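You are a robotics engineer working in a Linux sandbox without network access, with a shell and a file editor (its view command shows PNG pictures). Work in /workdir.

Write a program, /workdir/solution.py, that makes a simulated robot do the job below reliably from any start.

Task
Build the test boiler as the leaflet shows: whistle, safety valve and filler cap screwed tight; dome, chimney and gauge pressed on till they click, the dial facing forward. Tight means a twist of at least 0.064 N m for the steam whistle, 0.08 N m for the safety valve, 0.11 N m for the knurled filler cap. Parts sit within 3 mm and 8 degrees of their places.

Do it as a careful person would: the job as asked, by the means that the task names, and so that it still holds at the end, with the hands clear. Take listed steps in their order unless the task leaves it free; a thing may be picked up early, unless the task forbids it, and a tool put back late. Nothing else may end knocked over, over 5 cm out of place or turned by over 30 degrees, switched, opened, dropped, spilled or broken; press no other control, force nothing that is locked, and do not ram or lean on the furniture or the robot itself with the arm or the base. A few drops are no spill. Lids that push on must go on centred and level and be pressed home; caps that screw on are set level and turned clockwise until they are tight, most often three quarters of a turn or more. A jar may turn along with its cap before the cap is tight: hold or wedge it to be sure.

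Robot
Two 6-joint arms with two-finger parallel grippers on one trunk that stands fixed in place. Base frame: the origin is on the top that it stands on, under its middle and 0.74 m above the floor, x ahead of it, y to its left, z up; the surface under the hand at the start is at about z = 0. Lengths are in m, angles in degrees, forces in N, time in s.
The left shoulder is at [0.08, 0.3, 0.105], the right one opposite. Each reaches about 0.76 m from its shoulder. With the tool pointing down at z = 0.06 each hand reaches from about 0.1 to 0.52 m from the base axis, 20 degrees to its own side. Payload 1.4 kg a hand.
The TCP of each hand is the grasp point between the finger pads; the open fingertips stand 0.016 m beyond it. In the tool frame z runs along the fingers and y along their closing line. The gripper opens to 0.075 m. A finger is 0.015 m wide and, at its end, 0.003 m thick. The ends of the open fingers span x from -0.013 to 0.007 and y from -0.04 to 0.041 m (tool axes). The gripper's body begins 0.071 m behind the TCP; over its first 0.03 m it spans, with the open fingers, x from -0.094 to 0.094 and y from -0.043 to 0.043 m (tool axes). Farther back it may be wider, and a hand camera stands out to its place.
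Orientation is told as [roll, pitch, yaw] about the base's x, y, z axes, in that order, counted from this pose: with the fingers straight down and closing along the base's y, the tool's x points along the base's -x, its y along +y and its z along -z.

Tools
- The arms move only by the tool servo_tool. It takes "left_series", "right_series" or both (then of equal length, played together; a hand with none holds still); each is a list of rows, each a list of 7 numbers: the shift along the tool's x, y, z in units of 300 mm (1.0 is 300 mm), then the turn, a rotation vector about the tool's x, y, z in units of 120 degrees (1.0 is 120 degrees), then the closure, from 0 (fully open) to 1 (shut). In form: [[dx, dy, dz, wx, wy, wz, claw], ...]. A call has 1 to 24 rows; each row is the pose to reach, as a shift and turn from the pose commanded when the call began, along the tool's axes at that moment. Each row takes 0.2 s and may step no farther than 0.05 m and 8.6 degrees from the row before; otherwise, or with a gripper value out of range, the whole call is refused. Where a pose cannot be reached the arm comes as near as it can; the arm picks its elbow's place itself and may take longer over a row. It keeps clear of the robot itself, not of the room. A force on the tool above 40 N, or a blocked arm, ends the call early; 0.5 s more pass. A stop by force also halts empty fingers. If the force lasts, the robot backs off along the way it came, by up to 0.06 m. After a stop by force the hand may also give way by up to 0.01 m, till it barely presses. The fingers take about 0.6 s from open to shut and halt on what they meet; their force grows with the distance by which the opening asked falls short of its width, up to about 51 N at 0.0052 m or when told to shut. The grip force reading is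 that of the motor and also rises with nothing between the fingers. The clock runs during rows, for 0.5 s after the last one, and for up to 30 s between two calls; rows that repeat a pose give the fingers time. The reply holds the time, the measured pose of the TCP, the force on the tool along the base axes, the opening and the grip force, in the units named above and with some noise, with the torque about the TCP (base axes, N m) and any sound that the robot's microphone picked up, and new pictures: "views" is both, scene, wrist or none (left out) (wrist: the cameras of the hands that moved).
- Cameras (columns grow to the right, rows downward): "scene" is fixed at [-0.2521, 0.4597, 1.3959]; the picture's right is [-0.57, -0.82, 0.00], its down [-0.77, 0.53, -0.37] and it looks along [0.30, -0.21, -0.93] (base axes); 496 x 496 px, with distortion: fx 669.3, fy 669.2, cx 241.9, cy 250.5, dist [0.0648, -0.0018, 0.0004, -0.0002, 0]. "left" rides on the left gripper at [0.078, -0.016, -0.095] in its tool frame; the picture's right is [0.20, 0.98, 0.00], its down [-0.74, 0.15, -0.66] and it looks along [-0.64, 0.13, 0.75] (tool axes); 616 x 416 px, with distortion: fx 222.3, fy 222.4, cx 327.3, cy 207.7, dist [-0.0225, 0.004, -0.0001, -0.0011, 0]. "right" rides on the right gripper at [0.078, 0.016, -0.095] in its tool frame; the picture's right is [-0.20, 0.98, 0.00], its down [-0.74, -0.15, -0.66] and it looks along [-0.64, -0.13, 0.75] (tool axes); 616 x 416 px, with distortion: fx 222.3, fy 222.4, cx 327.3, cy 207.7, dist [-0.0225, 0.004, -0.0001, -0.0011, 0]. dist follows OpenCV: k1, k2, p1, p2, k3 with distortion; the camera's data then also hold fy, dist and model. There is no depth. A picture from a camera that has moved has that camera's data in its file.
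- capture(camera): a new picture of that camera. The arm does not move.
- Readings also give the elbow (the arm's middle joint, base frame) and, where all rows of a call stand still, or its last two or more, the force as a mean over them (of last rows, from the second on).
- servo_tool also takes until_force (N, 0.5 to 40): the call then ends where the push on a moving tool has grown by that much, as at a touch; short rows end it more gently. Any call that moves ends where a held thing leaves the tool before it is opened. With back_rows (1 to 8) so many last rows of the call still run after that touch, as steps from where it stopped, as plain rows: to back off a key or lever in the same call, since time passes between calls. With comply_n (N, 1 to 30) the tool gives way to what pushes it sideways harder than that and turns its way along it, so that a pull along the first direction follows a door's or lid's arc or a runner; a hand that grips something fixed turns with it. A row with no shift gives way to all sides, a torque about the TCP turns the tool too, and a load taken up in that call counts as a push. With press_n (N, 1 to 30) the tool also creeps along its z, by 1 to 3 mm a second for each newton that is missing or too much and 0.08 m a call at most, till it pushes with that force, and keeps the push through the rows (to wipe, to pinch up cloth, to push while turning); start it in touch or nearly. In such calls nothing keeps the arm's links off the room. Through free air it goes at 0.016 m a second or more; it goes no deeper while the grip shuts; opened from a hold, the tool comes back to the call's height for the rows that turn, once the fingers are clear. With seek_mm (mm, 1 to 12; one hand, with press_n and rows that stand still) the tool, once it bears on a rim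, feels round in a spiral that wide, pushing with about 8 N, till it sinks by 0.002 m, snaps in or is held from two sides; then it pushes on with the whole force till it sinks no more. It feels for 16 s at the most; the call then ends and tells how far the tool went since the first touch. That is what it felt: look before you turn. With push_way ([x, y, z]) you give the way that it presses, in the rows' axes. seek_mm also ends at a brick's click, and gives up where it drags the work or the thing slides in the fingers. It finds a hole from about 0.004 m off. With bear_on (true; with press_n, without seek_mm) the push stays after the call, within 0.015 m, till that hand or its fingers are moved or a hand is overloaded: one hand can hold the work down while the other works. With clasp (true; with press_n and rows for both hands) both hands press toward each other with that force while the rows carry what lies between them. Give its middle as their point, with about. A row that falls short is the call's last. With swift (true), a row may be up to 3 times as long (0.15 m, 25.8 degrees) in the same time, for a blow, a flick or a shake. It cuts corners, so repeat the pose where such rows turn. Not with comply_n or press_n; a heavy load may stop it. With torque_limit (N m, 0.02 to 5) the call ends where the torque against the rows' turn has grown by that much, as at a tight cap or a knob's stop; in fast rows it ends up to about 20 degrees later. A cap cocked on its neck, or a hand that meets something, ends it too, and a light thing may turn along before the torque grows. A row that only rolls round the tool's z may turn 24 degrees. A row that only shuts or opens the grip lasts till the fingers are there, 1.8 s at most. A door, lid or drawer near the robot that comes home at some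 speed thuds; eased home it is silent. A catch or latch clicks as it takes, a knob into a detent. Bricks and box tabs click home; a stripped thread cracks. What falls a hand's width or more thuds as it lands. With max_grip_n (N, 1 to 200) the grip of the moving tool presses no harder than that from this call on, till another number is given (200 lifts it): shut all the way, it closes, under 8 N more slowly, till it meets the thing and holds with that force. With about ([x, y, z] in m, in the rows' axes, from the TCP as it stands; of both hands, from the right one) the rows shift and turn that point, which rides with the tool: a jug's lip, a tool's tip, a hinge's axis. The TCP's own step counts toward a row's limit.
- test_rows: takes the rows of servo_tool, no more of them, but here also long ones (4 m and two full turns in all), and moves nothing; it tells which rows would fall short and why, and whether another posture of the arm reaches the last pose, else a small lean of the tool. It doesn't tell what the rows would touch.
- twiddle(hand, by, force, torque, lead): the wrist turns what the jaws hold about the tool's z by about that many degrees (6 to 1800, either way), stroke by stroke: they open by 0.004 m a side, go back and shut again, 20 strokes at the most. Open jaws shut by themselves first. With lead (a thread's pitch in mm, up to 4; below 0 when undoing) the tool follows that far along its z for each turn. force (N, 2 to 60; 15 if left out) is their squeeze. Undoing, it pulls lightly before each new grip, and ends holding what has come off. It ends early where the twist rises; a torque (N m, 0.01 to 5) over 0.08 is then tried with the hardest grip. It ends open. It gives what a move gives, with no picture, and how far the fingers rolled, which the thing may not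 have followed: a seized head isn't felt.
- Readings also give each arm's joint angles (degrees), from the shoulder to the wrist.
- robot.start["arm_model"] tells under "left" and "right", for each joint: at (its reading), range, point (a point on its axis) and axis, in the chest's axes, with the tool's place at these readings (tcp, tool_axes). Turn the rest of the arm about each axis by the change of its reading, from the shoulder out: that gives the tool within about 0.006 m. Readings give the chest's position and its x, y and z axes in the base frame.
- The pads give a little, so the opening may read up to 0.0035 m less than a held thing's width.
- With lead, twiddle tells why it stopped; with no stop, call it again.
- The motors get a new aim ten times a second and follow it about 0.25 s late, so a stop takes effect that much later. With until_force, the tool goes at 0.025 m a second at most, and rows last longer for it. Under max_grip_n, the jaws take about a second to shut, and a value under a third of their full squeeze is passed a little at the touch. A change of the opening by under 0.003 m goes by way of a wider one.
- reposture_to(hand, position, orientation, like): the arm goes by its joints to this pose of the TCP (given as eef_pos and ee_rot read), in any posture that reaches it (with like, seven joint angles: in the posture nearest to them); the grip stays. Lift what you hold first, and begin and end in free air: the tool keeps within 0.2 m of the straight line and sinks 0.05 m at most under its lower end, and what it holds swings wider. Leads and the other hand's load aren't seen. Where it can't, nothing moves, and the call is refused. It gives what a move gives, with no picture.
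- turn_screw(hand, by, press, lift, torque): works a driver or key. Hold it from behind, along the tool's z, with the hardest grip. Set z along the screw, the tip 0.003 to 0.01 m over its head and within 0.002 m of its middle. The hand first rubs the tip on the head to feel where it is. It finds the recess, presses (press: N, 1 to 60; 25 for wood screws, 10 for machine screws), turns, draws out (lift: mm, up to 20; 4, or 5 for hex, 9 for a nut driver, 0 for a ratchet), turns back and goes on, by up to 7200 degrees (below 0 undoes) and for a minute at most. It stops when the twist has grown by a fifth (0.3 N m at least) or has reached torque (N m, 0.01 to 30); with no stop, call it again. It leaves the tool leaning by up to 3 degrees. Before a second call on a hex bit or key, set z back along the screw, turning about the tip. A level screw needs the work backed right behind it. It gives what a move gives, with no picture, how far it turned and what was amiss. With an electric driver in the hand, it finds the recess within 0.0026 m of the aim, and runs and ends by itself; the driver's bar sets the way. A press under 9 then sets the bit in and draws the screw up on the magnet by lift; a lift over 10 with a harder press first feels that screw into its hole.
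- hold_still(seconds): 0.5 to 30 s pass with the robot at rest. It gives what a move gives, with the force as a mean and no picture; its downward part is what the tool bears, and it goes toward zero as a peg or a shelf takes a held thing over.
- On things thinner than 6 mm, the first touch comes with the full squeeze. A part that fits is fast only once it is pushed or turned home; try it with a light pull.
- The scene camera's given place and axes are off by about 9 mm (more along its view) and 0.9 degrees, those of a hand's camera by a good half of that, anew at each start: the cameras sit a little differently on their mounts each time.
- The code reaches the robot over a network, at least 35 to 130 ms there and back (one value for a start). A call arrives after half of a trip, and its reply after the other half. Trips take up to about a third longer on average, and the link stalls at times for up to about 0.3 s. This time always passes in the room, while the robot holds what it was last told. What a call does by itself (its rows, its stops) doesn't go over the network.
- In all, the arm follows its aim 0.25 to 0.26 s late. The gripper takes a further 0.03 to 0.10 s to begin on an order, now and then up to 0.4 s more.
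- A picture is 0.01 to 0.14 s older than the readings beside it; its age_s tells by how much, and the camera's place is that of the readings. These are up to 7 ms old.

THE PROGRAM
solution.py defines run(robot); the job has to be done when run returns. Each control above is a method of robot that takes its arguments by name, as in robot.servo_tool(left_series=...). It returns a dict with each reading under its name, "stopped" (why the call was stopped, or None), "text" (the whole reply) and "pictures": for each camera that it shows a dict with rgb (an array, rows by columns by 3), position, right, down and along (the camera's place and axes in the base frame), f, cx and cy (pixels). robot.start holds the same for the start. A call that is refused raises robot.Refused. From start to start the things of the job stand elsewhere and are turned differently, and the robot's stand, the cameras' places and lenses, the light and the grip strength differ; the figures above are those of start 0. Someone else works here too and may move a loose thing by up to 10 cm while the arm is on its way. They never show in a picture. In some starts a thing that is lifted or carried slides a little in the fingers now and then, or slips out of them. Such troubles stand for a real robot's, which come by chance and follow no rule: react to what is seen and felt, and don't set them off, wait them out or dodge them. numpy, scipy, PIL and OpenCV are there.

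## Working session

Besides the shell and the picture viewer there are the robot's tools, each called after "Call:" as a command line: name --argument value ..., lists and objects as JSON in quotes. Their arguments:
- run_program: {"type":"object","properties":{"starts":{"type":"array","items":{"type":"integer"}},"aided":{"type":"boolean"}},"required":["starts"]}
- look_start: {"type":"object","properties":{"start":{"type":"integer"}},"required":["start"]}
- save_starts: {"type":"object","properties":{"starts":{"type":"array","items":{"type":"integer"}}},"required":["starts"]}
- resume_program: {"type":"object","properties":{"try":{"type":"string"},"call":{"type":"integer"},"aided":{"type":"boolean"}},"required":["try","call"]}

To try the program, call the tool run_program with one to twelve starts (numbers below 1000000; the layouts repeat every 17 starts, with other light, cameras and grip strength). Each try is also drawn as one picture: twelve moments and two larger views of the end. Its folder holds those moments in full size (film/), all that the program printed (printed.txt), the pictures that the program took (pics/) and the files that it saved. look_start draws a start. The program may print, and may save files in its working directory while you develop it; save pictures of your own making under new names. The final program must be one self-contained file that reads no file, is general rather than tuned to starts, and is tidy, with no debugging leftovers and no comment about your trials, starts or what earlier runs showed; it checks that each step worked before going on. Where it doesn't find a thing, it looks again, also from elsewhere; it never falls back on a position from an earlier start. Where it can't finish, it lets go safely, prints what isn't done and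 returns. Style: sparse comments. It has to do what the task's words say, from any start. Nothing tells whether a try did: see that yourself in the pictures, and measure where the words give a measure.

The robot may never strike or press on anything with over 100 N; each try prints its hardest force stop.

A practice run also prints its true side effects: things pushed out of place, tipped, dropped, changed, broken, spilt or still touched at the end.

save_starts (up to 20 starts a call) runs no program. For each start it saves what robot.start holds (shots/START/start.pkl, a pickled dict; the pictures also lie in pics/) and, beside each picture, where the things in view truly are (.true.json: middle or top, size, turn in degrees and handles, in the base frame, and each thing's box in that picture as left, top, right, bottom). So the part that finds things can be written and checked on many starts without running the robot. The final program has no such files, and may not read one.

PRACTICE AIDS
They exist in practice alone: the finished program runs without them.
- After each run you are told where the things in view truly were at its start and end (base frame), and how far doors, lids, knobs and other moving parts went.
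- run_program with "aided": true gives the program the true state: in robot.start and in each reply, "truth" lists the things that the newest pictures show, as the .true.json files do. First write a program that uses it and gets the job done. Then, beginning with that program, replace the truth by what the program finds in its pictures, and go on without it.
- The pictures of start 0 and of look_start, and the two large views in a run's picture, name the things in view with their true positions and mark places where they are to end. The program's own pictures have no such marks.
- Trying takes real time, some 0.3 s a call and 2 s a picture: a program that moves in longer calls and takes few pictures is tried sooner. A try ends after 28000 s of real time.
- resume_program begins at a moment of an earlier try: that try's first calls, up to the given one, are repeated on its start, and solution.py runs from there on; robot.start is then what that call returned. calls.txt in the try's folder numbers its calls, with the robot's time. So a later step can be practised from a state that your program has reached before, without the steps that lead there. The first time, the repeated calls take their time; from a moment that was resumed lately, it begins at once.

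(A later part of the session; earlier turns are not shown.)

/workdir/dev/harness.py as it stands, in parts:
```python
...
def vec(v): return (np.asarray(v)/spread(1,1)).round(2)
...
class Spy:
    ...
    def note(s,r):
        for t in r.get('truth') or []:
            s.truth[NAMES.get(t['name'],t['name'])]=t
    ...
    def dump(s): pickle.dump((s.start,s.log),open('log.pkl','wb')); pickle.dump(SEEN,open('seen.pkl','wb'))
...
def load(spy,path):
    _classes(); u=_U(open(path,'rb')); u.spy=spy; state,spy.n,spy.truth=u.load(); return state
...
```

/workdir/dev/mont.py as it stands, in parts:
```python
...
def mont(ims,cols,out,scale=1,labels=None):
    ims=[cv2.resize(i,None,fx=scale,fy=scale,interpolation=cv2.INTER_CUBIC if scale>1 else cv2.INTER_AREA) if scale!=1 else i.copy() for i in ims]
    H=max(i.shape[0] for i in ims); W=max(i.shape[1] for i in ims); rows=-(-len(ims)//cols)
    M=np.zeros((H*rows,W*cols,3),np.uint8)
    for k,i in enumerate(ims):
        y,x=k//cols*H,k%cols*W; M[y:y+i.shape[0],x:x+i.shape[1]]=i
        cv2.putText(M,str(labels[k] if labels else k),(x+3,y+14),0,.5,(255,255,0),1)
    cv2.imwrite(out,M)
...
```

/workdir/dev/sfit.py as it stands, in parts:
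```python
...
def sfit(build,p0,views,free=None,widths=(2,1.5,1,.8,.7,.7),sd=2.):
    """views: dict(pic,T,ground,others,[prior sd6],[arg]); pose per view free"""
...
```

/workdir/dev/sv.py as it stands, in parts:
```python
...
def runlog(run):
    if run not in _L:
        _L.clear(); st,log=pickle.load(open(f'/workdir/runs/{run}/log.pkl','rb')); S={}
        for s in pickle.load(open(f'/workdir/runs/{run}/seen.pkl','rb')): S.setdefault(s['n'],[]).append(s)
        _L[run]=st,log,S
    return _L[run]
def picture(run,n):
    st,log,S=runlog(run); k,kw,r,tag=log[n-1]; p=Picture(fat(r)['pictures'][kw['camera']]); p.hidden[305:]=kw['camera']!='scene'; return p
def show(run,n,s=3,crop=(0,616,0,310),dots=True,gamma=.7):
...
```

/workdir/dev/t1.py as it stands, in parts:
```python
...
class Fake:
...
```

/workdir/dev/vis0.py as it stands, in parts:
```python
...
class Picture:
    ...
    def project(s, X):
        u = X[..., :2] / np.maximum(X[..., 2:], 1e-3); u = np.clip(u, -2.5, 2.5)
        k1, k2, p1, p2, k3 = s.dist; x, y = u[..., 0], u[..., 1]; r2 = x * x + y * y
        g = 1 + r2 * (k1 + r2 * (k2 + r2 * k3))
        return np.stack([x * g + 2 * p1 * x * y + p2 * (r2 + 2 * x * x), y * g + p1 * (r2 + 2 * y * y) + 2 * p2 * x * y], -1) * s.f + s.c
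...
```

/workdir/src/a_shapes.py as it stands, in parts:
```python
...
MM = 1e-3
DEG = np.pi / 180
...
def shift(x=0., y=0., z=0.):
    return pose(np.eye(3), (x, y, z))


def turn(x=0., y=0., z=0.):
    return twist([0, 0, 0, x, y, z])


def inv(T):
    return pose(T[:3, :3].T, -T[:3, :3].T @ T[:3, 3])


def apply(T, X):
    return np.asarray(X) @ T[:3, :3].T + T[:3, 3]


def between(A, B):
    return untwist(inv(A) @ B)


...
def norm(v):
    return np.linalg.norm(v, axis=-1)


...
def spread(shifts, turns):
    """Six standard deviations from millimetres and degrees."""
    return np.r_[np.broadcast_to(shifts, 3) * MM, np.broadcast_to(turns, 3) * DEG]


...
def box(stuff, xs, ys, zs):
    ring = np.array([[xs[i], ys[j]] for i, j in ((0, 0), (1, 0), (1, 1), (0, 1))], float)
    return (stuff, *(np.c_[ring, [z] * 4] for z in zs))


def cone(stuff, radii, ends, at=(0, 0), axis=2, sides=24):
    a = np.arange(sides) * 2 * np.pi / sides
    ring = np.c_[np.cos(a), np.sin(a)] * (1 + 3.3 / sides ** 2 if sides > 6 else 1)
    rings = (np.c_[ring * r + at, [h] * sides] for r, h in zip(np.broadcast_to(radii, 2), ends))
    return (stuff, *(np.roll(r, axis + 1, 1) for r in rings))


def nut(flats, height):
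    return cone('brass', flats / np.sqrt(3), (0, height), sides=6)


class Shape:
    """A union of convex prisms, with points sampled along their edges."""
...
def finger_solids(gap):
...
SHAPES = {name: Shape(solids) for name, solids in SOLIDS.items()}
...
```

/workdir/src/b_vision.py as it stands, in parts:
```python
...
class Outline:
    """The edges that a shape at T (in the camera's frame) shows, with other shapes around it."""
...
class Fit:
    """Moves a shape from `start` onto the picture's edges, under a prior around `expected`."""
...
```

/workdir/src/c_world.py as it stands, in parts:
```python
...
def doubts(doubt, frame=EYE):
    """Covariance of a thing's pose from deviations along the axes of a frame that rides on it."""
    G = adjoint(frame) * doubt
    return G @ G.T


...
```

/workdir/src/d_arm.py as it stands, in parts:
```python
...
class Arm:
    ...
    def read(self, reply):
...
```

```bash
cd /workdir; export OMP_NUM_THREADS=1; cat dev/mont.py; cat > /tmp/a.py <<'E'
exec(open('/workdir/dev/sv.py').read())
ims=[]
for run in('030_start60','030_start54'):
    st,log,S=runlog(run)
    for name in('dome','chimney','gauge'):
        ns=[n for n in S if any(v['name']==name and v['held'] for v in S[n]) and len(S[n])==3]
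        n=ns[len(ns)//3]; v=S[n][-1]; c=picture(run,n).project(apply(v['T'],[0,0,0.004])).astype(int); print(run,name,n,c)
        ims.append(show(run,n,4,(c[0]-65,c[0]+65,c[1]-75,c[1]+45),dots=False,gamma=.55))
cv2.imwrite('v/a.png',np.vstack([np.hstack(ims[:3]),np.hstack(ims[3:])]))
E
python3 /tmp/a.py
```

```text
import cv2,numpy as np
def mont(ims,cols,out,scale=1,labels=None):
    ims=[cv2.resize(i,None,fx=scale,fy=scale,interpolation=cv2.INTER_CUBIC if scale>1 else cv2.INTER_AREA) if scale!=1 else i.copy() for i in ims]
    H=max(i.shape[0] for i in ims); W=max(i.shape[1] for i in ims); rows=-(-len(ims)//cols)
    M=np.zeros((H*rows,W*cols,3),np.uint8)
    for k,i in enumerate(ims):
        y,x=k//cols*H,k%cols*W; M[y:y+i.shape[0],x:x+i.shape[1]]=i
        cv2.putText(M,str(labels[k] if labels else k),(x+3,y+14),0,.5,(255,255,0),1)
    cv2.imwrite(out,M)
def zoom(rgb,x0,x1,y0,y1,s=3,gamma=1.,grid=20):
    im=(255*(rgb[y0:y1,x0:x1,::-1]/255.)**gamma).astype(np.uint8)
    im=cv2.resize(im,None,fx=s,fy=s,interpolation=cv2.INTER_CUBIC)
    if grid:
      for x in range(-(-x0//grid)*grid,x1,grid):
        cv2.putText(im,str(x),(int((x-x0+.5)*s)-10,im.shape[0]-3),0,.35,(0,255,255))
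        for y in range(-(-y0//grid)*grid,y1,grid): cv2.circle(im,(int((x-x0+.5)*s),int((y-y0+.5)*s)),1,(0,255,0),-1)
      for y in range(-(-y0//grid)*grid,y1,grid): cv2.putText(im,str(y),(0,int((y-y0+.5)*s)+4),0,.35,(0,255,255))
    return im
030_start60 dome 437 [325 190]
030_start60 chimney 494 [323 190]
030_start60 gauge 605 [324 163]
030_start54 dome 452 [321 190]
030_start54 chimney 539 [322 180]
030_start54 gauge 650 [320 166]
```

View /workdir/v/a.png

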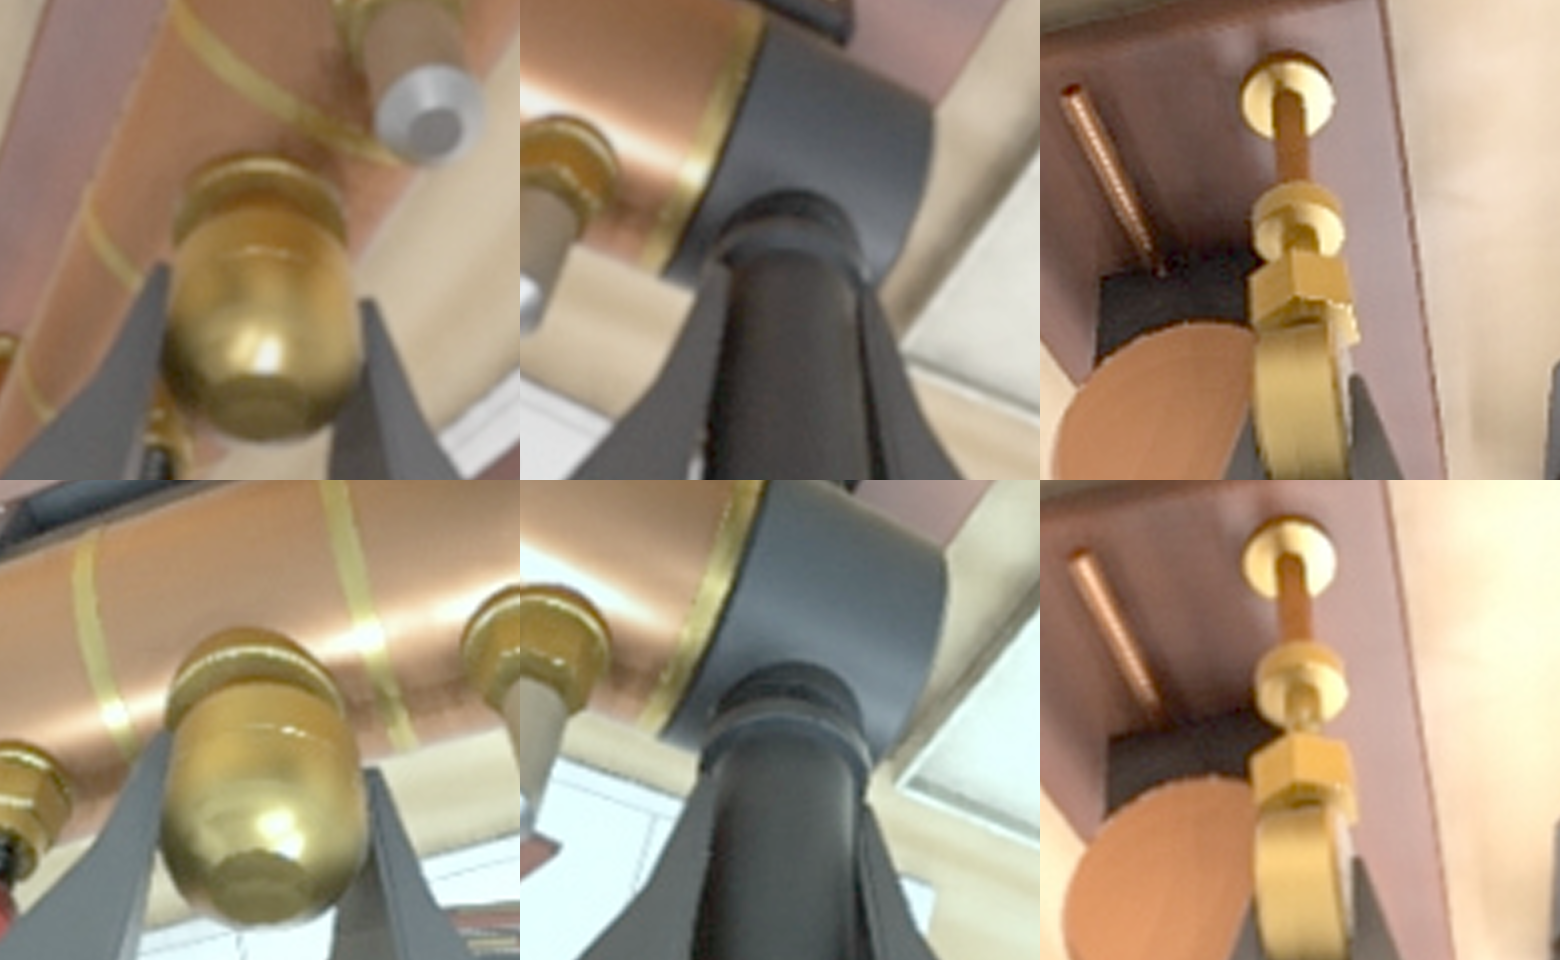

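```bash
cd /workdir; export OMP_NUM_THREADS=1; cat > dev/ba2.py <<'E'
exec(open('/workdir/dev/sv.py').read())
XS=dict(chimney=-86,whistle=-44,dome=0,valve=44,cap=86)
def moved(solids,T):
    return [(s,*(r@T[:3,:3].T+T[:3,3] for r in(a,b))) for s,a,b in solids]
def saddle(stuff,x,r,p):
    _,a,b=cone(stuff,r,(0,p.seat),(x,0)); a[:,2]=p.zc+np.sqrt(p.R**2-a[:,1]**2); return stuff,a,b
def barrel(p):
    shell=[('copper',p.R,(p.b0+p.bw,p.x1)),('copper',(p.R,p.R2),(p.x1,p.x2)),('black',p.Rs,(p.x0,p.b0-p.bw))]+[('brass',p.Rb,(x-p.bw,x+p.bw)) for x in(p.b0,-p.b1,p.b1,p.b3)]
    s=[cone(*ring,at=(0,p.zc),axis=0,sides=40) for ring in shell]+[box('black',(-p.fx,p.fx),(-p.fy,p.fy),(0,p.fz))]
    for n,x in XS.items():
        st='black' if n=='chimney' else 'brass'; R=p['B'+(n if n in('dome','chimney') else '')]; r=p['r'+n]
        s+=[cone(st,R-.03,(57,p.seat-.03),(x,0)),saddle(st,x,R,p),cone('copper' if r>6 else 'brass',r,(p.seat,p.top2 if r>6 else p.top1),(x,0))]
    return s
def part(p,n):
    if n=='whistle': return [nut(p.wf,p.wh),cone('brass',p.wr0,(p.wh,p.wz1),sides=12),cone('steel',p.wr,(p.wz1,p.wz2)),cone('steel',(p.wr,p.wr3),(p.wz2,p.wz3))]
    if n=='valve': return [nut(p.vf,p.vh),cone('brass',p.vr,(p.vh,p.vz1)),cone('black',p.vr1,(p.vz1,p.vz2),sides=12),cone('red',p.vr2,(p.vz2,p.vz3))]
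    if n=='cap': return [nut(p.cf,p.ch),cone('brass',p.cr,(p.ch,p.cz))]
    if n=='dome': return [cone('brass',p.dr,(0,p.dz1)),cone('brass',(p.dr,p.dr2),(p.dz1,p.dz2)),cone('brass',(p.dr2,p.dr3),(p.dz2,p.dz3)),cone('brass',(p.dr3,p.dr4),(p.dz3,p.dz4))]
    if n=='chimney': return [cone('black',p.kr,(0,p.kz)),cone('black',p.kr1,(p.kz,p.kz2)),cone('copper',(p.kr2,p.kr3),(p.kz2,p.kz3)),cone('black',p.kr4,(p.kz3,p.kz3+.02))]
    if n=='gauge': return [nut(p.gf,p.gh),cone('brass',p.gr0,(p.gh,15),sides=12),cone('brass',p.gR,(p.gy0,p.gy1),(p.gz,0),axis=1),cone('white',p.gR2,(p.gy0-.2,p.gy0),(p.gz,0),axis=1)]
def firebox(p):
    solids=[box('wood',(-135,135),(-p.Py,p.Py),(0,p.Pz))]
    for s in(-1,1):
        for xs,ys,zs in(((p.k0,p.k1),(-p.ky,p.ky),(p.Pz,p.kz0)),((p.k2,p.k1),(-p.ky,p.ky),(p.kz0,p.kz1)),((p.k0,p.k1),(p.ky1,p.ky),(p.kz0,p.kz1)),((p.k0,p.k1),(-p.ky,-p.ky1),(p.kz0,p.kz1)),
                        ((-p.k0,p.k0),(p.ry,p.ky),(p.Pz,p.rz)),((p.rx,p.rx1),(-p.ry,p.ry),(p.Pz,p.rz))):
            solids.append(box('black',p.W+s*np.array(xs),s*np.array(ys),zs))
    A=(p.px,p.py)
    return solids+[cone('brass',p.pr0,(p.Pz,p.pz0),A),cone('copper',p.pr1,(p.pz0,p.pz1),A,sides=16),cone('brass',p.pr2,(p.pz1,p.pz2),A),cone('brass',p.pr3,(p.pz2,p.pz3),A),cone('brass',(p.pr3,p.pr4),(p.pz3,p.pz4),A)]
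def build(p,kind,*on):
    if kind=='barrel': return barrel(p)+[s for n,yaw in on for s in moved(part(p,n),shift(XS[n],0,p.seat)@turn(z=yaw*DEG))]
    if kind=='firebox': return firebox(p)
    return part(p,kind)
PB=dict(seat=67,zc=37,R=27.6,R2=25,Rs=27.8,Rb=27.9,b0=-65,b1=22,b3=65,bw=2,x0=-103.4,x1=101.8,x2=103.8,fx=85,fy=21,fz=17,B=9.2,Bdome=14.6,Bchimney=13.6,rchimney=8,rwhistle=2.5,rdome=10.5,rvalve=3,rcap=4,top1=75,top2=76)
PP=dict(wf=14,wh=10.5,wr0=3,wz1=14,wr=5.9,wz2=35.7,wr3=3,wz3=39,vf=15.6,vh=11,vr=7,vz1=16.3,vr1=4.5,vz2=28,vr2=7,vz3=32,cf=17.8,ch=10,cr=10.9,cz=19,
 dr=14.85,dz1=16,dr2=14,dz2=20.5,dr3=11,dz3=25,dr4=6.5,dz4=28,kr=13.9,kz=3,kr1=10.85,kz2=63.3,kr2=10.95,kr3=14,kz3=72,kr4=8)
PG=dict(gf=16,gh=10.7,gr0=3,gR=15.5,gy0=-6.2,gy1=5.6,gz=29.1,gR2=14.8)
PF=dict(Py=52,Pz=12,k0=53,k1=89.6,ky=26,kz0=36,k2=86.6,kz1=42.8,ky1=23,ry=16,rz=16.6,rx=28,rx1=31,W=-10.2,px=119,py=-30.2,pr0=9,pz0=15.5,pr1=3.2,pz1=47,pr2=8,pz2=52,pr3=3.55,pz3=58.7,pr4=2.3,pz4=60)
def collect():
    V=[]
    for run in('030_start54','030_start57','030_start60','029_start34','029_start44','030_start56','030_start58','030_start61'):
        st,log,S=runlog(run); rb=Spy(Fake(st))
        for k,(c,kw,r,tag) in enumerate(log):
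            rb.note(r); n=k+1
            if n not in S or c!='capture': continue
            last=S[n][-1]; t=rb.truth; b=t.get('barrel')
            on=[]
            if b and abs(b['centre'][2]-.074)<.001:
                on=[(m,round(t[m]['yaw']+30-b['yaw'])%60*(m in('whistle','valve','cap'))) for m in XS if m in t and abs(t[m]['foot_top_z'][0]-.103)<.0005 and t[m]['tilt']==0 and last['parents'][m]=='barrel' and m not in [v['name'] for v in S[n]]]
            for v in S[n]:
                if v['name']=='fingers' or v['score']<.3: continue
                skip=[v['name']]+([m for m,_ in on] if v['name']=='barrel' else [])
                V.append(dict(run=run,n=n,name=v['name'],held=v['held'],T=v['T'],ground=v['ground'],gap=v['gap'],local=v['local'],on=tuple(on) if v['name']=='barrel' else (),shot=r['pictures'][kw['camera']],
                    poses={m:T for m,T in last['poses'].items() if m not in skip},q=v['q']))
    return V
def ready(vs):
    for v in vs:
        s=dict(v['shot'],rgb=cv2.imdecode(v['shot']['rgb'],1)); v['pic']=Picture(s); v['pic'].hidden[305:]=True
        v['others']=[(SHAPES[m],T) for m,T in v['poses'].items()]+[(Shape(finger_solids(v['gap']/MM)),inv(v['local']))]; v['arg']=(v['name'],*v['on'])
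    return vs
def thin(vs,count):
    out=[]
    for v in vs:
        if not any(w['run']==v['run'] and w['on']==v['on'] and norm(between(w['T'],v['T'])[:3])<.012 for w in out): out.append(v)
    return [out[i] for i in np.unique(np.linspace(0,len(out)-1,count).astype(int))]
if __name__=='__main__' and len(sys.argv)>1:
    V=collect(); vs=thin([v for v in V if v['name']=='barrel'],90)
    for m in XS: vs+=thin([v for v in V if v['name']==m],16)
    vs2=thin([v for v in V if v['name']=='firebox'],60); vs3=thin([v for v in V if v['name']=='gauge'],30)
    pickle.dump((vs,vs2,vs3),open('/tmp/views.pkl','wb')); print(len(vs),len(vs2),len(vs3),len({v['on'] for v in vs}))
E
python3 dev/ba2.py go
cat > /tmp/a.py <<'E'
exec(open('/workdir/dev/ba2.py').read())
vs,vs2,vs3=pickle.load(open('/tmp/views.pkl','rb')); ready(vs)
p0={**PB,**PP}; t=time.time()
p=sfit(build,p0,vs,[k for k in p0 if k not in('seat',)],widths=(1.5,1,.8,.7,.7),sd=1.); print(time.time()-t)
pickle.dump((p,[v['T'] for v in vs]),open('/tmp/fitA.pkl','wb'))
E
cat > /tmp/b.py <<'E'
exec(open('/workdir/dev/ba2.py').read())
vs,vs2,vs3=pickle.load(open('/tmp/views.pkl','rb')); ready(vs2); ready(vs3)
p=sfit(build,PF,vs2,[k for k in PF if k not in('Pz',)],widths=(1.5,1,.8,.7,.7),sd=1.)
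pg=sfit(build,PG,vs3,[k for k in PG if k not in('gz',)],widths=(1.5,1,.8,.7,.7),sd=1.)
pickle.dump((p,[v['T'] for v in vs2],pg,[v['T'] for v in vs3]),open('/tmp/fitB.pkl','wb'))
E
(python3 /tmp/a.py > /tmp/a.out 2>&1 &) ; python3 /tmp/b.py; sleep 100; cat /tmp/a.out
```

```text
170 60 16 26
Py=51.61, k0=52.44, k1=89.33, ky=26.01, kz0=36.12, k2=86.50, kz1=42.38, ky1=23.03, ry=16.02, rz=15.19, rx=27.25, rx1=30.65, W=-10.00, px=118.96, py=-30.26, pr0=8.78, pz0=15.59, pr1=3.01, pz1=48.05, pr2=7.81, pz2=51.76, pr3=3.43, pz3=58.32, pr4=2.38, pz4=60.10
scores [0.61 0.73 0.59 0.72 0.54 0.74 0.55 0.6  0.55 0.47 0.48 0.48 0.64 0.53 0.45 0.45 0.5  0.56 0.51 0.62 0.5  0.49 0.7  0.58 0.47 0.51 0.62 0.6  0.64 0.6  0.88 0.71 0.57 0.46 0.69 0.49 0.47 0.49 0.61
 0.8  0.43 0.58 0.8  0.59 0.64 0.51 0.54 0.83 0.78 0.53 0.66 0.46 0.74 0.64 0.81 0.39 0.57 0.63 0.72 0.5 ]
gf=15.58, gh=10.25, gr0=2.58(0.4), gR=15.58, gy0=-5.78, gy1=5.65, gR2=14.99
scores [0.56 0.6  0.55 0.62 0.57 0.58 0.53 0.63 0.61 0.59 0.65 0.6  0.61 0.62 0.63 0.64]
```

```bash
sleep 60; cat /tmp/a.out; ps aux | grep a.py | head -3; free -m
```

```text
zc=35.86, R=27.74, R2=24.87, Rs=27.53, Rb=28.05, b0=-64.14, b1=22.00, b3=66.09, bw=2.00, x0=-103.38, x1=101.91, x2=104.88, fx=84.95, fy=21.21, fz=17.00(1.0), B=8.88, Bdome=14.53, Bchimney=13.90, rchimney=8.03, rwhistle=1.46, rdome=10.55, rvalve=3.16, rcap=4.37, top1=74.39, top2=73.82, wf=13.76, wh=9.88, wr0=2.82, wz1=14.32, wr=6.02, wz2=35.17, wr3=2.95, wz3=38.49, vf=15.75, vh=9.20, vr=6.85, vz1=15.15, vr1=4.51, vz2=26.80, vr2=6.87, vz3=31.12, cf=18.43, ch=8.83(0.4), cr=10.63, cz=18.35, dr=14.80, dz1=15.23(0.5), dr2=14.77, dz2=17.87, dr3=9.38(0.4), dz3=24.16(0.5), dr4=6.95, dz4=27.69, kr=13.93, kz=0.16, kr1=10.72, kz2=63.22(0.3), kr2=11.11, kr3=14.00, kz3=71.44(0.4), kr4=7.97
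scores [0.38 0.38 0.36 0.34 0.4  0.43 0.41 0.42 0.35 0.42 0.43 0.38 0.37 0.33 0.33 0.33 0.3  0.29 0.31 0.31 0.28 0.32 0.28 0.26 0.28 0.33 0.32 0.3  0.31 0.31 0.33 0.32 0.32 0.31 0.35 0.4  0.44 0.43 0.46
 0.4  0.37 0.48 0.49 0.47 0.41 0.49 0.37 0.41 0.41 0.4  0.33 0.33 0.34 0.48 0.42 0.46 0.48 0.45 0.36 0.49 0.47 0.48 0.46 0.38 0.44 0.43 0.43 0.48 0.39 0.38 0.44 0.45 0.36 0.45 0.37 0.41 0.39 0.31
 0.48 0.44 0.41 0.47 0.48 0.35 0.47 0.45 0.38 0.4  0.46 0.35 0.7  0.64 0.65 0.6  0.51 0.59 0.47 0.47 0.76 0.62 0.57 0.7  0.6  0.58 0.76 0.56 0.43 0.5  0.44 0.41 0.39 0.41 0.67 0.61 0.42 0.52 0.57
 0.59 0.6  0.59 0.69 0.66 0.43 0.41 0.44 0.35 0.38 0.4  0.37 0.4  0.51 0.43 0.39 0.41 0.38 0.36 0.47 0.35 0.54 0.56 0.49 0.47 0.48 0.48 0.67 0.54 0.46 0.46 0.67 0.49 0.62 0.53 0.72 0.52 0.6  0.66
 0.52 0.57 0.52 0.55 0.71 0.7  0.51 0.47 0.64 0.66 0.57 0.58 0.64 0.54]
160.03297972679138
agent     4287  0.0  0.0   4320  2680 ?        S    15:20   0:00 grep a.py
               total        used        free      shared  buff/cache   available
Mem:            3984         327        3571          13         318        3656
Swap:              0           0           0
```

```bash
cd /workdir; export OMP_NUM_THREADS=1; cat > /tmp/c.py <<'E'
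exec(open('/workdir/dev/ba2.py').read())
vs,vs2,vs3=pickle.load(open('/tmp/views.pkl','rb')); p,Ts=pickle.load(open('/tmp/fitA.pkl','rb'))
for v,T in zip(vs,Ts): v['T']=T
def cut(v,X,s=6,h=42,dots=True):
    ready([v]); v['shape']=Shape(build(P(p),*v['arg'])); pic=v['pic']; o=Outline(pic,v['shape'],v['T'],v['others'],v['ground'])
    c=pic.project(apply(v['T'],np.array(X)*MM)).astype(int)
    im=cv2.resize((255*(pic.rgb[...,::-1]/255.)**.55).astype(np.uint8),None,fx=s,fy=s,interpolation=cv2.INTER_CUBIC)
    if dots:
        for q in ((o.pixels[::2]+.5)*s-.5).round().astype(int): im[q[1]:q[1]+2,q[0]:q[0]+2]=(0,255,0)
    im=np.pad(im,((h*s,h*s),(h*s,h*s),(0,0)))
    return im[c[1]*s:(c[1]+2*h)*s,c[0]*s:(c[0]+2*h)*s]
if __name__=='__main__':
    ch=[v for v in vs if v['name']=='chimney' and not v['held']]; ch.sort(key=lambda v:v['T'][2,3])
    b=[v for v in vs if v['name']=='barrel' and not v['on']]
    def vis(v,x):
        X=apply(v['T'],np.array([x,0,70])*MM); u=X[:2]/X[2]
        return X[2]+(9 if abs(u[0])>1 or not -.8<u[1]<-.12 else 0)
    sel=[(ch[0],[0,0,4]),(min(b,key=lambda v:vis(v,-44)),[-44,0,70]),(min(b,key=lambda v:vis(v,0)),[0,0,70])]
    cv2.imwrite('v/a.png',np.vstack([np.hstack([cut(v,X,dots=d) for v,X in sel]) for d in(False,True)]))
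E
python3 /tmp/c.py
```

```text
(no output)
```

View /workdir/v/a.png

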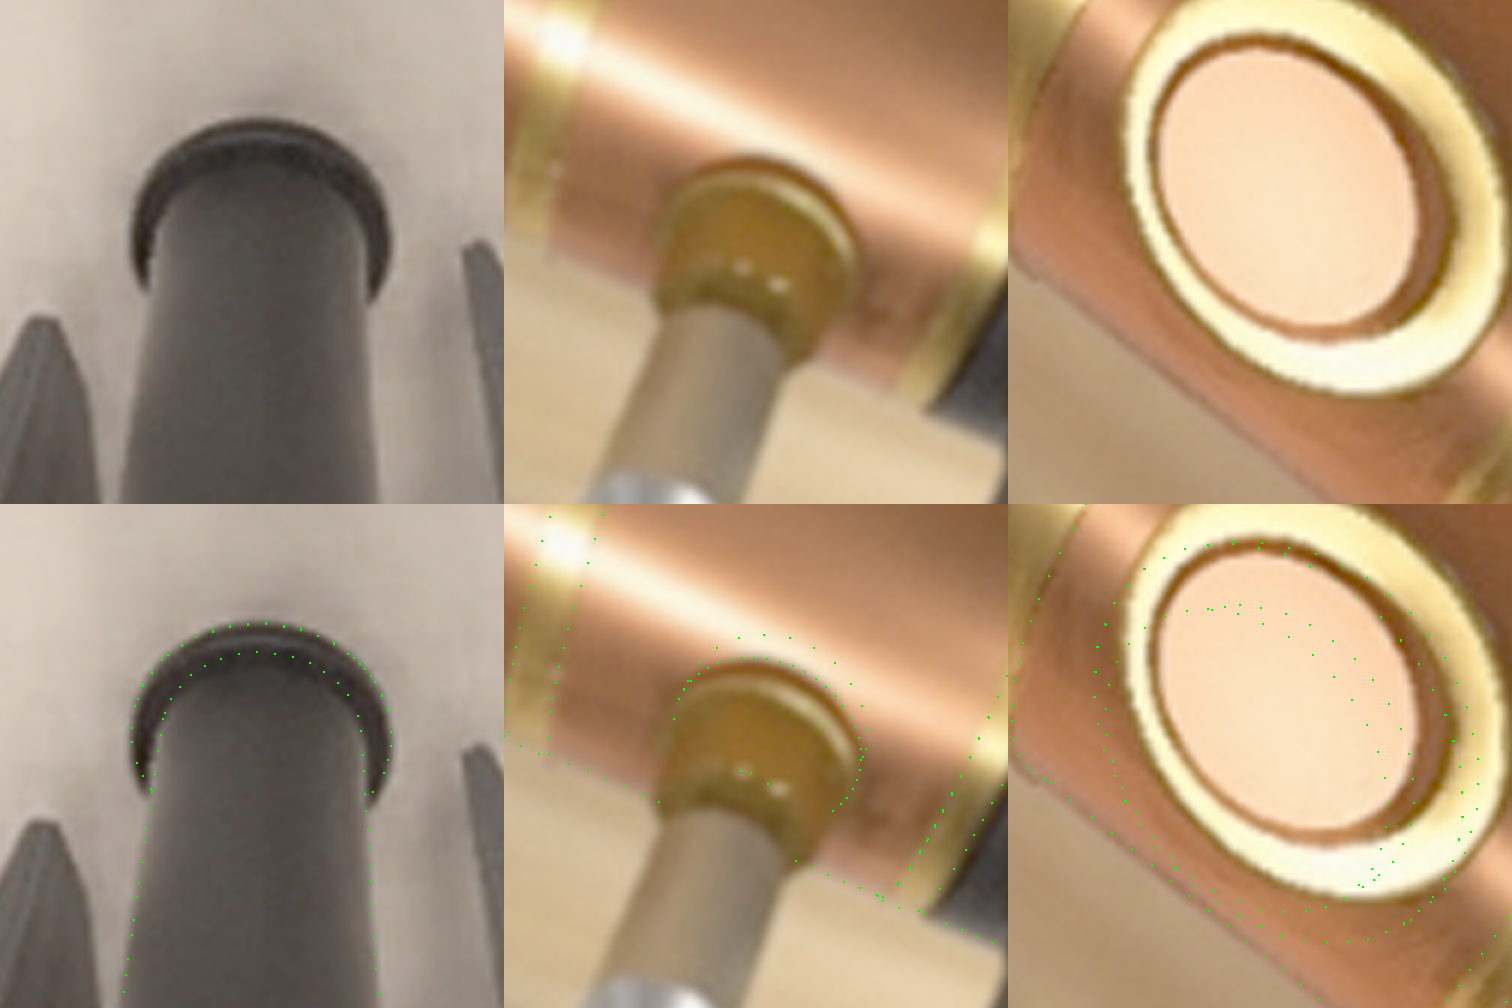

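```bash
cd /workdir; export OMP_NUM_THREADS=1; cat > /tmp/d.py <<'E'
exec(open('/tmp/c.py').read().split("if __name__")[0])
p.update(zc=36,R=28,Rs=28,Rb=28.4,top1=75,top2=76,rwhistle=2.5,b0=-64,b3=66,x0=-104,x1=102,x2=105)
b=[v for v in vs if v['name']=='barrel' and not v['on']]
print([(i,v['run'][-2:],v['n'],v['held']) for i,v in enumerate(b)])
ims=[]
for i in map(int,sys.argv[1:]):
    v=b[i]; ready([v]); v['shape']=Shape(build(P(p),*v['arg'])); pic=v['pic']
    f=Fit(lambda T:Outline(pic,v['shape'],T,v['others'],v['ground']),v['T'],v['T'],doubts(spread(3,2)),(3,2,1.4,1,.8,.8)); print(f.score,vec(between(v['T'],f.T)))
    o=Outline(pic,v['shape'],f.T,v['others'],v['ground']); s=3
    im=cv2.resize((255*(pic.rgb[...,::-1]/255.)**.6).astype(np.uint8),None,fx=s,fy=s,interpolation=cv2.INTER_CUBIC)
    for q in ((o.pixels[::2]+.5)*s-.5).round().astype(int): im[q[1]:q[1]+2,q[0]:q[0]+2]=(0,255,0)
    ims.append(im[:305*s])
cv2.imwrite('v/a.png',np.vstack(ims))
E
python3 /tmp/d.py 2 5
```

```text
170 60 16 26
[(0, '54', 71, False), (1, '54', 73, False), (2, '54', 75, False), (3, '54', 101, False), (4, '54', 147, False), (5, '54', 218, False), (6, '57', 71, False), (7, '57', 647, False), (8, '60', 67, False), (9, '60', 69, False), (10, '60', 81, True), (11, '34', 69, False), (12, '34', 71, False), (13, '34', 73, False), (14, '34', 98, False), (15, '34', 116, False), (16, '34', 118, False), (17, '34', 139, False), (18, '34', 200, False), (19, '44', 70, False), (20, '56', 65, False), (21, '56', 69, False), (22, '56', 91, False), (23, '56', 110, False), (24, '56', 112, False), (25, '56', 133, False), (26, '56', 195, False), (27, '58', 66, False), (28, '58', 68, False), (29, '58', 70, False), (30, '58', 91, False), (31, '58', 109, False), (32, '58', 134, False), (33, '58', 200, False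), (34, '58', 583, False), (35, '61', 66, False), (36, '61', 68, False), (37, '61', 70, False), (38, '61', 109, False), (39, '61', 113, False), (40, '61', 143, False), (41, '61', 207, False), (42, '61', 457, False)]
0.28858803815388034 [ 0.43  0.78 -0.29  0.81 -0.27  0.31]
0.326072197299411 [-0.92  0.16  0.24  0.08  0.39  0.12]
```

View /workdir/v/a.png

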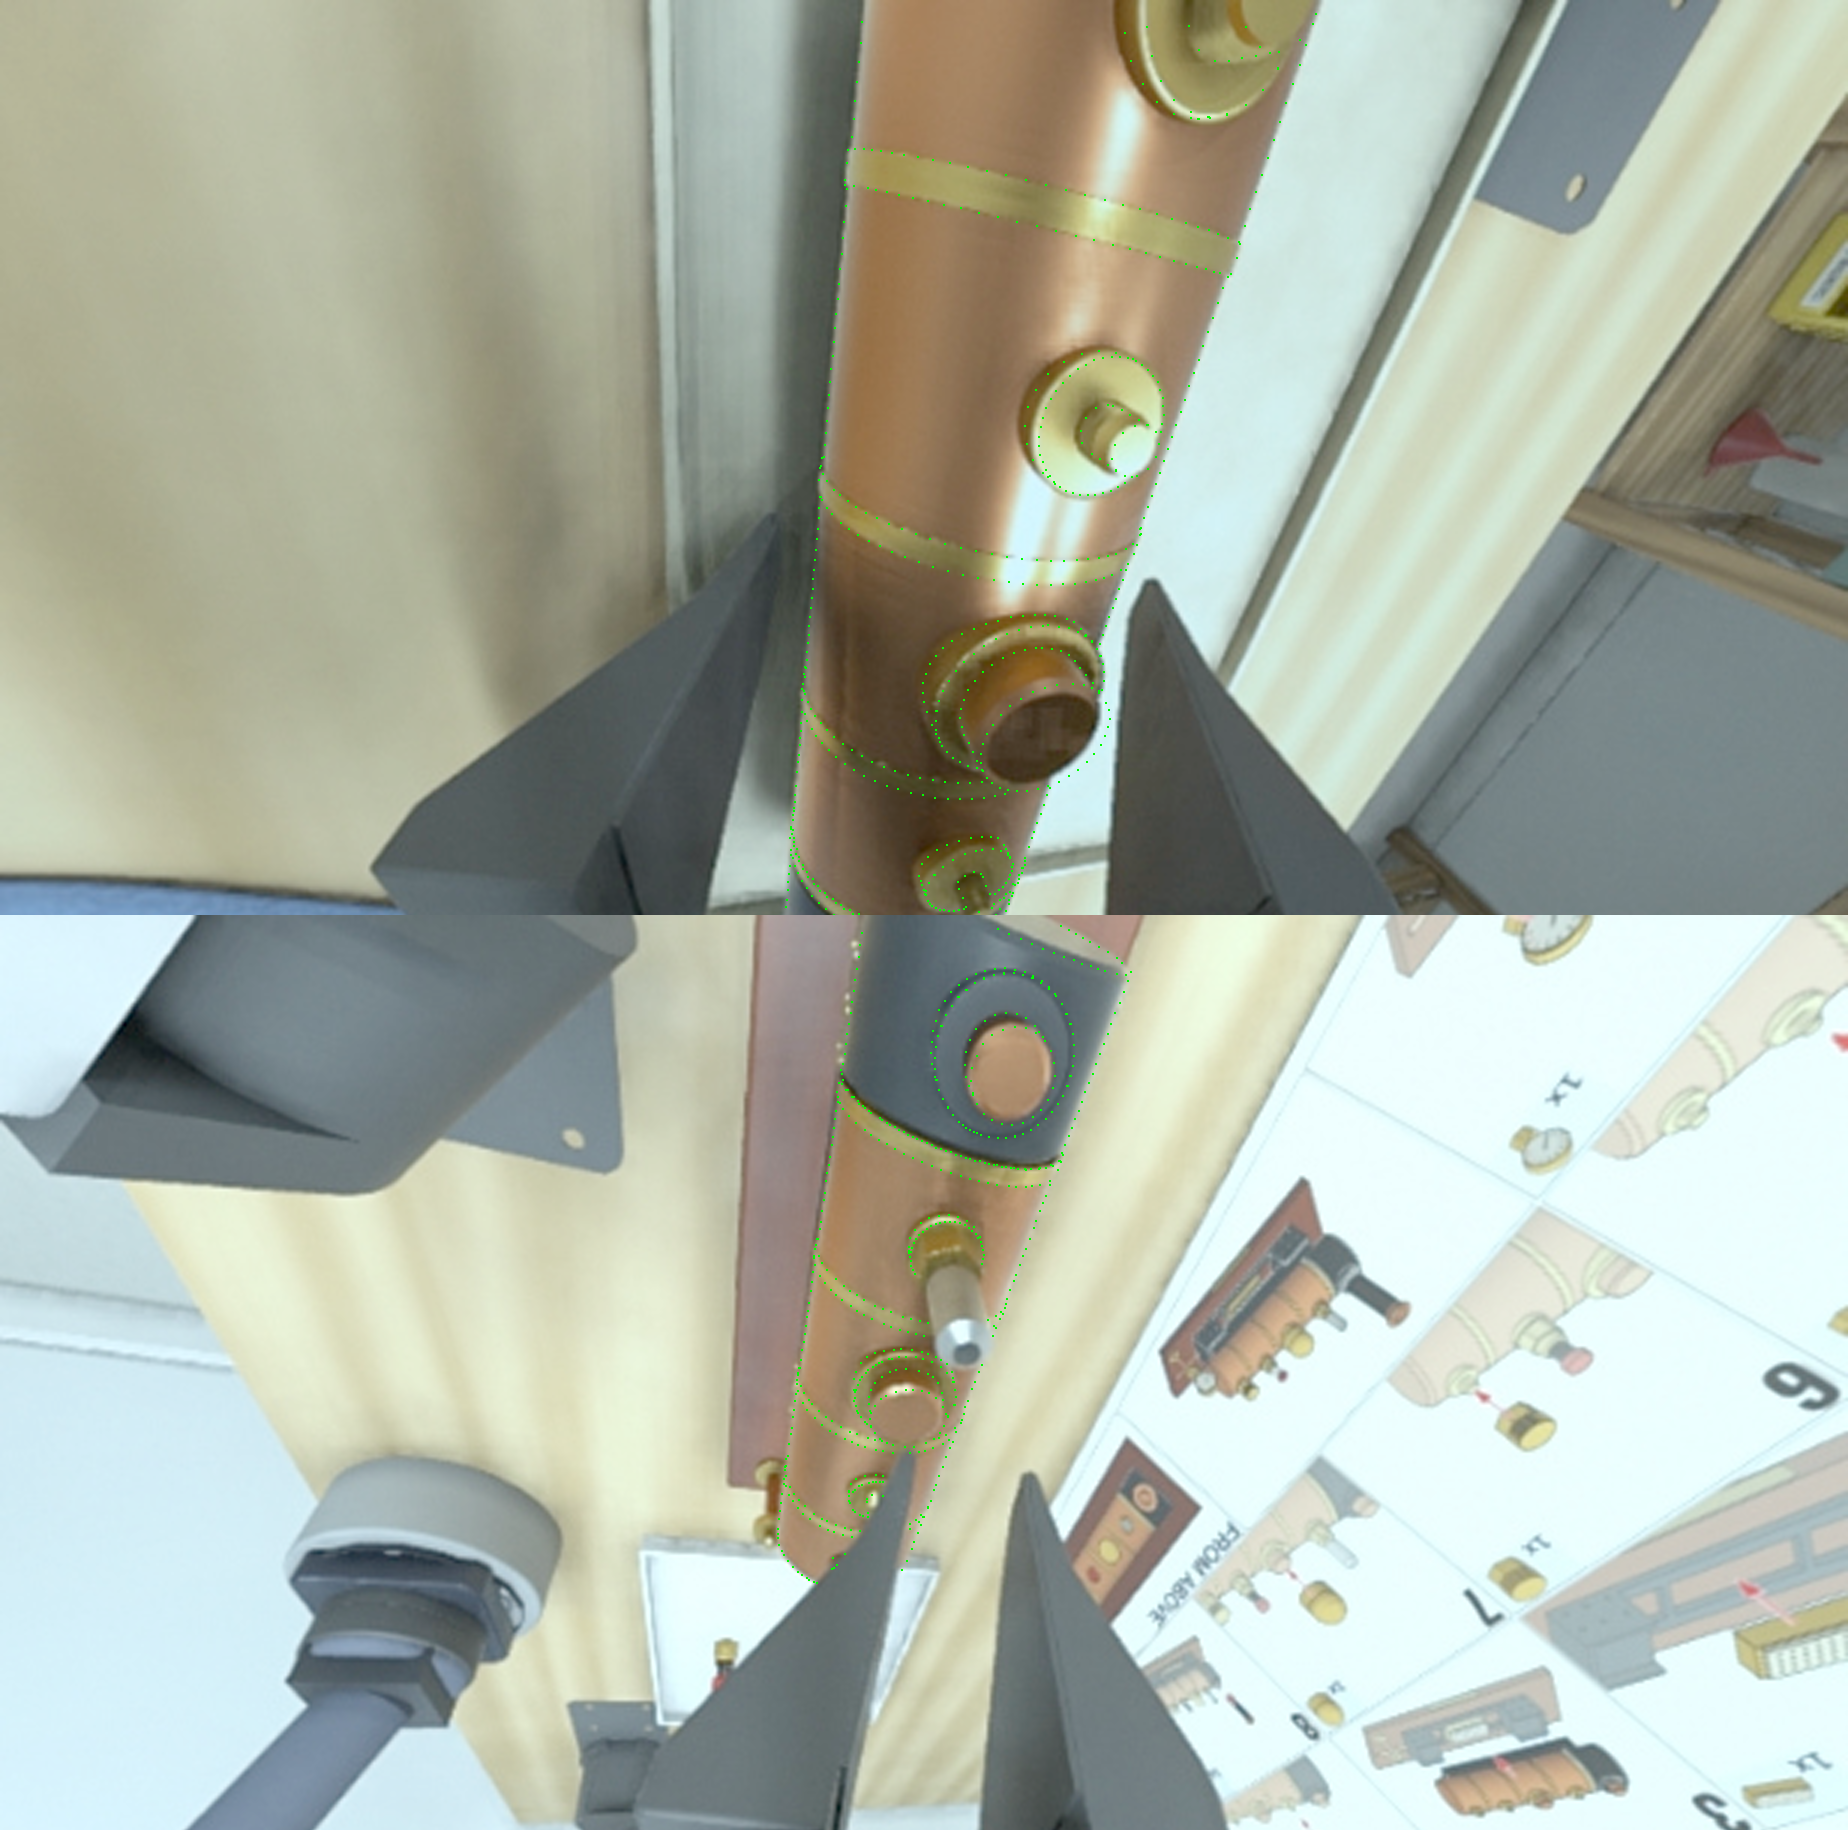

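```bash
cd /workdir; export OMP_NUM_THREADS=1; python3 - <<'E'
s=open('dev/ba2.py').read()
s=s.replace("cone('copper' if r>6 else 'brass',r,(p.seat,p.top2 if r>6 else p.top1),(x,0))]","cone(m,r,(p.seat,top-h),(x,0)),cone(m,(r,r-c),(top-h,top),(x,0))]")
s=s.replace("r=p['r'+n]\n","r=p['r'+n]; m,top,c,h=('copper',p.top2,p.c2,p.h2) if r>6 else ('brass',p.top1,p.c1,p.h1)\n")
s=s.replace("zc=37,R=27.6,R2=25,Rs=27.8,Rb=27.9,b0=-65,b1=22,b3=65,bw=2,x0=-103.4,x1=101.8,x2=103.8","zc=36,R=27.9,R2=25,Rs=27.9,Rb=28.2,b0=-64,b1=22,b3=66,bw=2,x0=-103.4,x1=102,x2=105,c1=.5,h1=.8,c2=1.4,h2=1.8").replace("B=9.2,Bdome=14.6,Bchimney=13.6,rchimney=8,rwhistle=2.5,rdome=10.5","B=9,Bdome=14,Bchimney=13.9,rchimney=8,rwhistle=2.5,rdome=10.3")
s=s.replace("kr=13.9,kz=3","kr=13.9,kz=2").replace("if __name__=='__main__' and len(sys.argv)>1","if sys.argv[1:]==['go']")
s=s.replace("wf=14,wh=10.5","wf=13.8,wh=10").replace("vh=11,vr=7,vz1=16.3,vr1=4.5,vz2=28,vr2=7,vz3=32,cf=17.8,ch=10,cr=10.9,cz=19","vh=10,vr=6.9,vz1=16,vr1=4.5,vz2=27.5,vr2=6.9,vz3=31.7,cf=18.4,ch=9.5,cr=10.7,cz=18.8")
open('dev/ba2.py','w').write(s)
E
cat > /tmp/a.py <<'E'
exec(open('/workdir/dev/ba2.py').read())
vs,vs2,vs3=pickle.load(open('/tmp/views.pkl','rb')); vs=vs[int(sys.argv[1])::2]; ready(vs)
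p0={**PB,**PP}; t=time.time()
p=sfit(build,p0,vs,[k for k in p0 if k not in('seat','zc','top1','top2','fz')],widths=(2,1.4,1,.8,.7,.7),sd=.6); print(time.time()-t)
pickle.dump((p,[v['T'] for v in vs]),open('/tmp/fitA%s.pkl'%sys.argv[1],'wb'))
E
python3 /tmp/a.py 0 > /tmp/a.out 2>&1 & python3 /tmp/a.py 1 | head -1; wait; head -1 /tmp/a.out
```

```text
R=27.70, R2=24.89, Rs=27.46, Rb=28.03, b0=-64.12, b1=21.98, b3=65.99, bw=2.00, x0=-103.64, x1=101.79, x2=104.71, c1=0.77, h1=3.06, c2=1.49, h2=2.42, fx=84.82, fy=21.11, B=8.82, Bdome=14.51, Bchimney=13.91, rchimney=8.08, rwhistle=2.78, rdome=10.51, rvalve=3.82, rcap=4.85, wf=13.60, wh=9.83, wr0=2.98, wz1=14.32, wr=6.03, wz2=35.08, wr3=2.88, wz3=38.43, vf=15.79, vh=9.33, vr=6.81, vz1=15.18, vr1=4.52, vz2=26.86, vr2=6.87, vz3=31.19, cf=18.35, ch=9.26(0.4), cr=10.59, cz=18.50, dr=14.70, dz1=15.58(0.4), dr2=14.25, dz2=18.92, dr3=9.62(0.3), dz3=24.17(0.4), dr4=6.96, dz4=27.65, kr=13.92, kz=0.27, kr1=10.77, kz2=63.26(0.3), kr2=10.92, kr3=14.04, kz3=71.77(0.3), kr4=7.98
R=27.74, R2=24.83, Rs=27.42, Rb=28.06, b0=-64.16, b1=21.99, b3=66.03, bw=1.99, x0=-103.65, x1=101.83, x2=104.83, c1=0.61, h1=2.60, c2=1.48, h2=2.59, fx=85.24, fy=21.20, B=8.85, Bdome=14.56, Bchimney=13.86, rchimney=7.99, rwhistle=0.86, rdome=10.52, rvalve=3.64, rcap=4.69, wf=13.90, wh=10.16, wr0=1.78, wz1=14.46, wr=5.99, wz2=35.39, wr3=3.00, wz3=38.66, vf=15.59, vh=9.47, vr=6.96, vz1=15.43, vr1=4.54, vz2=26.98, vr2=6.88, vz3=31.21, cf=18.47, ch=9.29(0.5), cr=10.67, cz=18.44, dr=14.82, dz1=15.89(0.4), dr2=14.53, dz2=18.82, dr3=9.79(0.4), dz3=24.09(0.5), dr4=6.93, dz4=27.86, kr=14.02, kz=0.33, kr1=10.75, kz2=63.44(0.4), kr2=11.06, kr3=14.05, kz3=71.81(0.4), kr4=8.01
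```

```bash
cd /workdir; export OMP_NUM_THREADS=1; cat > /tmp/a.py <<'E'
exec(open('/workdir/dev/ba2.py').read())
V=collect(); vs=ready(thin([v for v in V if v['name']=='chimney'],40)); print(len(vs),sum(v['held'] for v in vs))
def b(p,*a): return [cone('black',p.kr,(0,p.kz)),cone('black',(p.kr,p.kr1),(p.kz,p.kz+p.kh)),cone('black',p.kr1,(p.kz+p.kh,p.kz2)),cone('copper',(p.kr2,p.kr3),(p.kz2,72)),cone('black',8,(72,72.02))]
for kz,kh in((.6,2.2),(2,.2),(3,.2),(2,2),(4,.2)):
    ws=[dict(v) for v in vs]
    p=sfit(b,dict(kr=13.95,kz=kz,kh=kh,kr1=10.76,kz2=63.4,kr2=11,kr3=14),ws,['kz','kh','kr1','kz2'],widths=(1.4,1,.8,.7),sd=.6); print(np.mean([w['score'] for w in ws if w['held']]),np.mean([w['score'] for w in ws if not w['held']]))
ims=[]
for v in ws[::len(ws)//8][:8]:
    c=v['pic'].project(apply(v['T'],[0,0,.004])).astype(int); im=v['pic'].rgb[c[1]-40:c[1]+25,c[0]-38:c[0]+38,::-1]
    im=np.clip(im/ (1.3*np.percentile(im[35:,25:50],90)),0,1)**.8*255
    ims.append(cv2.resize(im.astype(np.uint8),None,fx=6,fy=6,interpolation=cv2.INTER_CUBIC))
mont(ims,4,'v/a.png')
E
python3 /tmp/a.py | grep -v -E "^scores|^ 0\."
```

```text
18 0
kz=0.38, kh=2.59, kr1=10.79, kz2=63.61
nan 0.5954602531204788
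kz=0.41, kh=-0.74, kr1=10.73, kz2=63.64
nan 0.6174612339854355
kz=0.55, kh=2.16, kr1=10.74, kz2=63.64
nan 0.6141836140803484
kz=0.45, kh=2.54, kr1=10.79, kz2=63.62
nan 0.5949819565512473
kz=0.61, kh=2.11, kr1=10.74, kz2=63.64
nan 0.6093135722909939
numpy/_core/fromnumeric.py:3860: RuntimeWarning: Mean of empty slice.
  return _methods._mean(a, axis=axis, dtype=dtype,
numpy/_core/_methods.py:144: RuntimeWarning: invalid value encountered in scalar divide
  ret = ret.dtype.type(ret / rcount)
```

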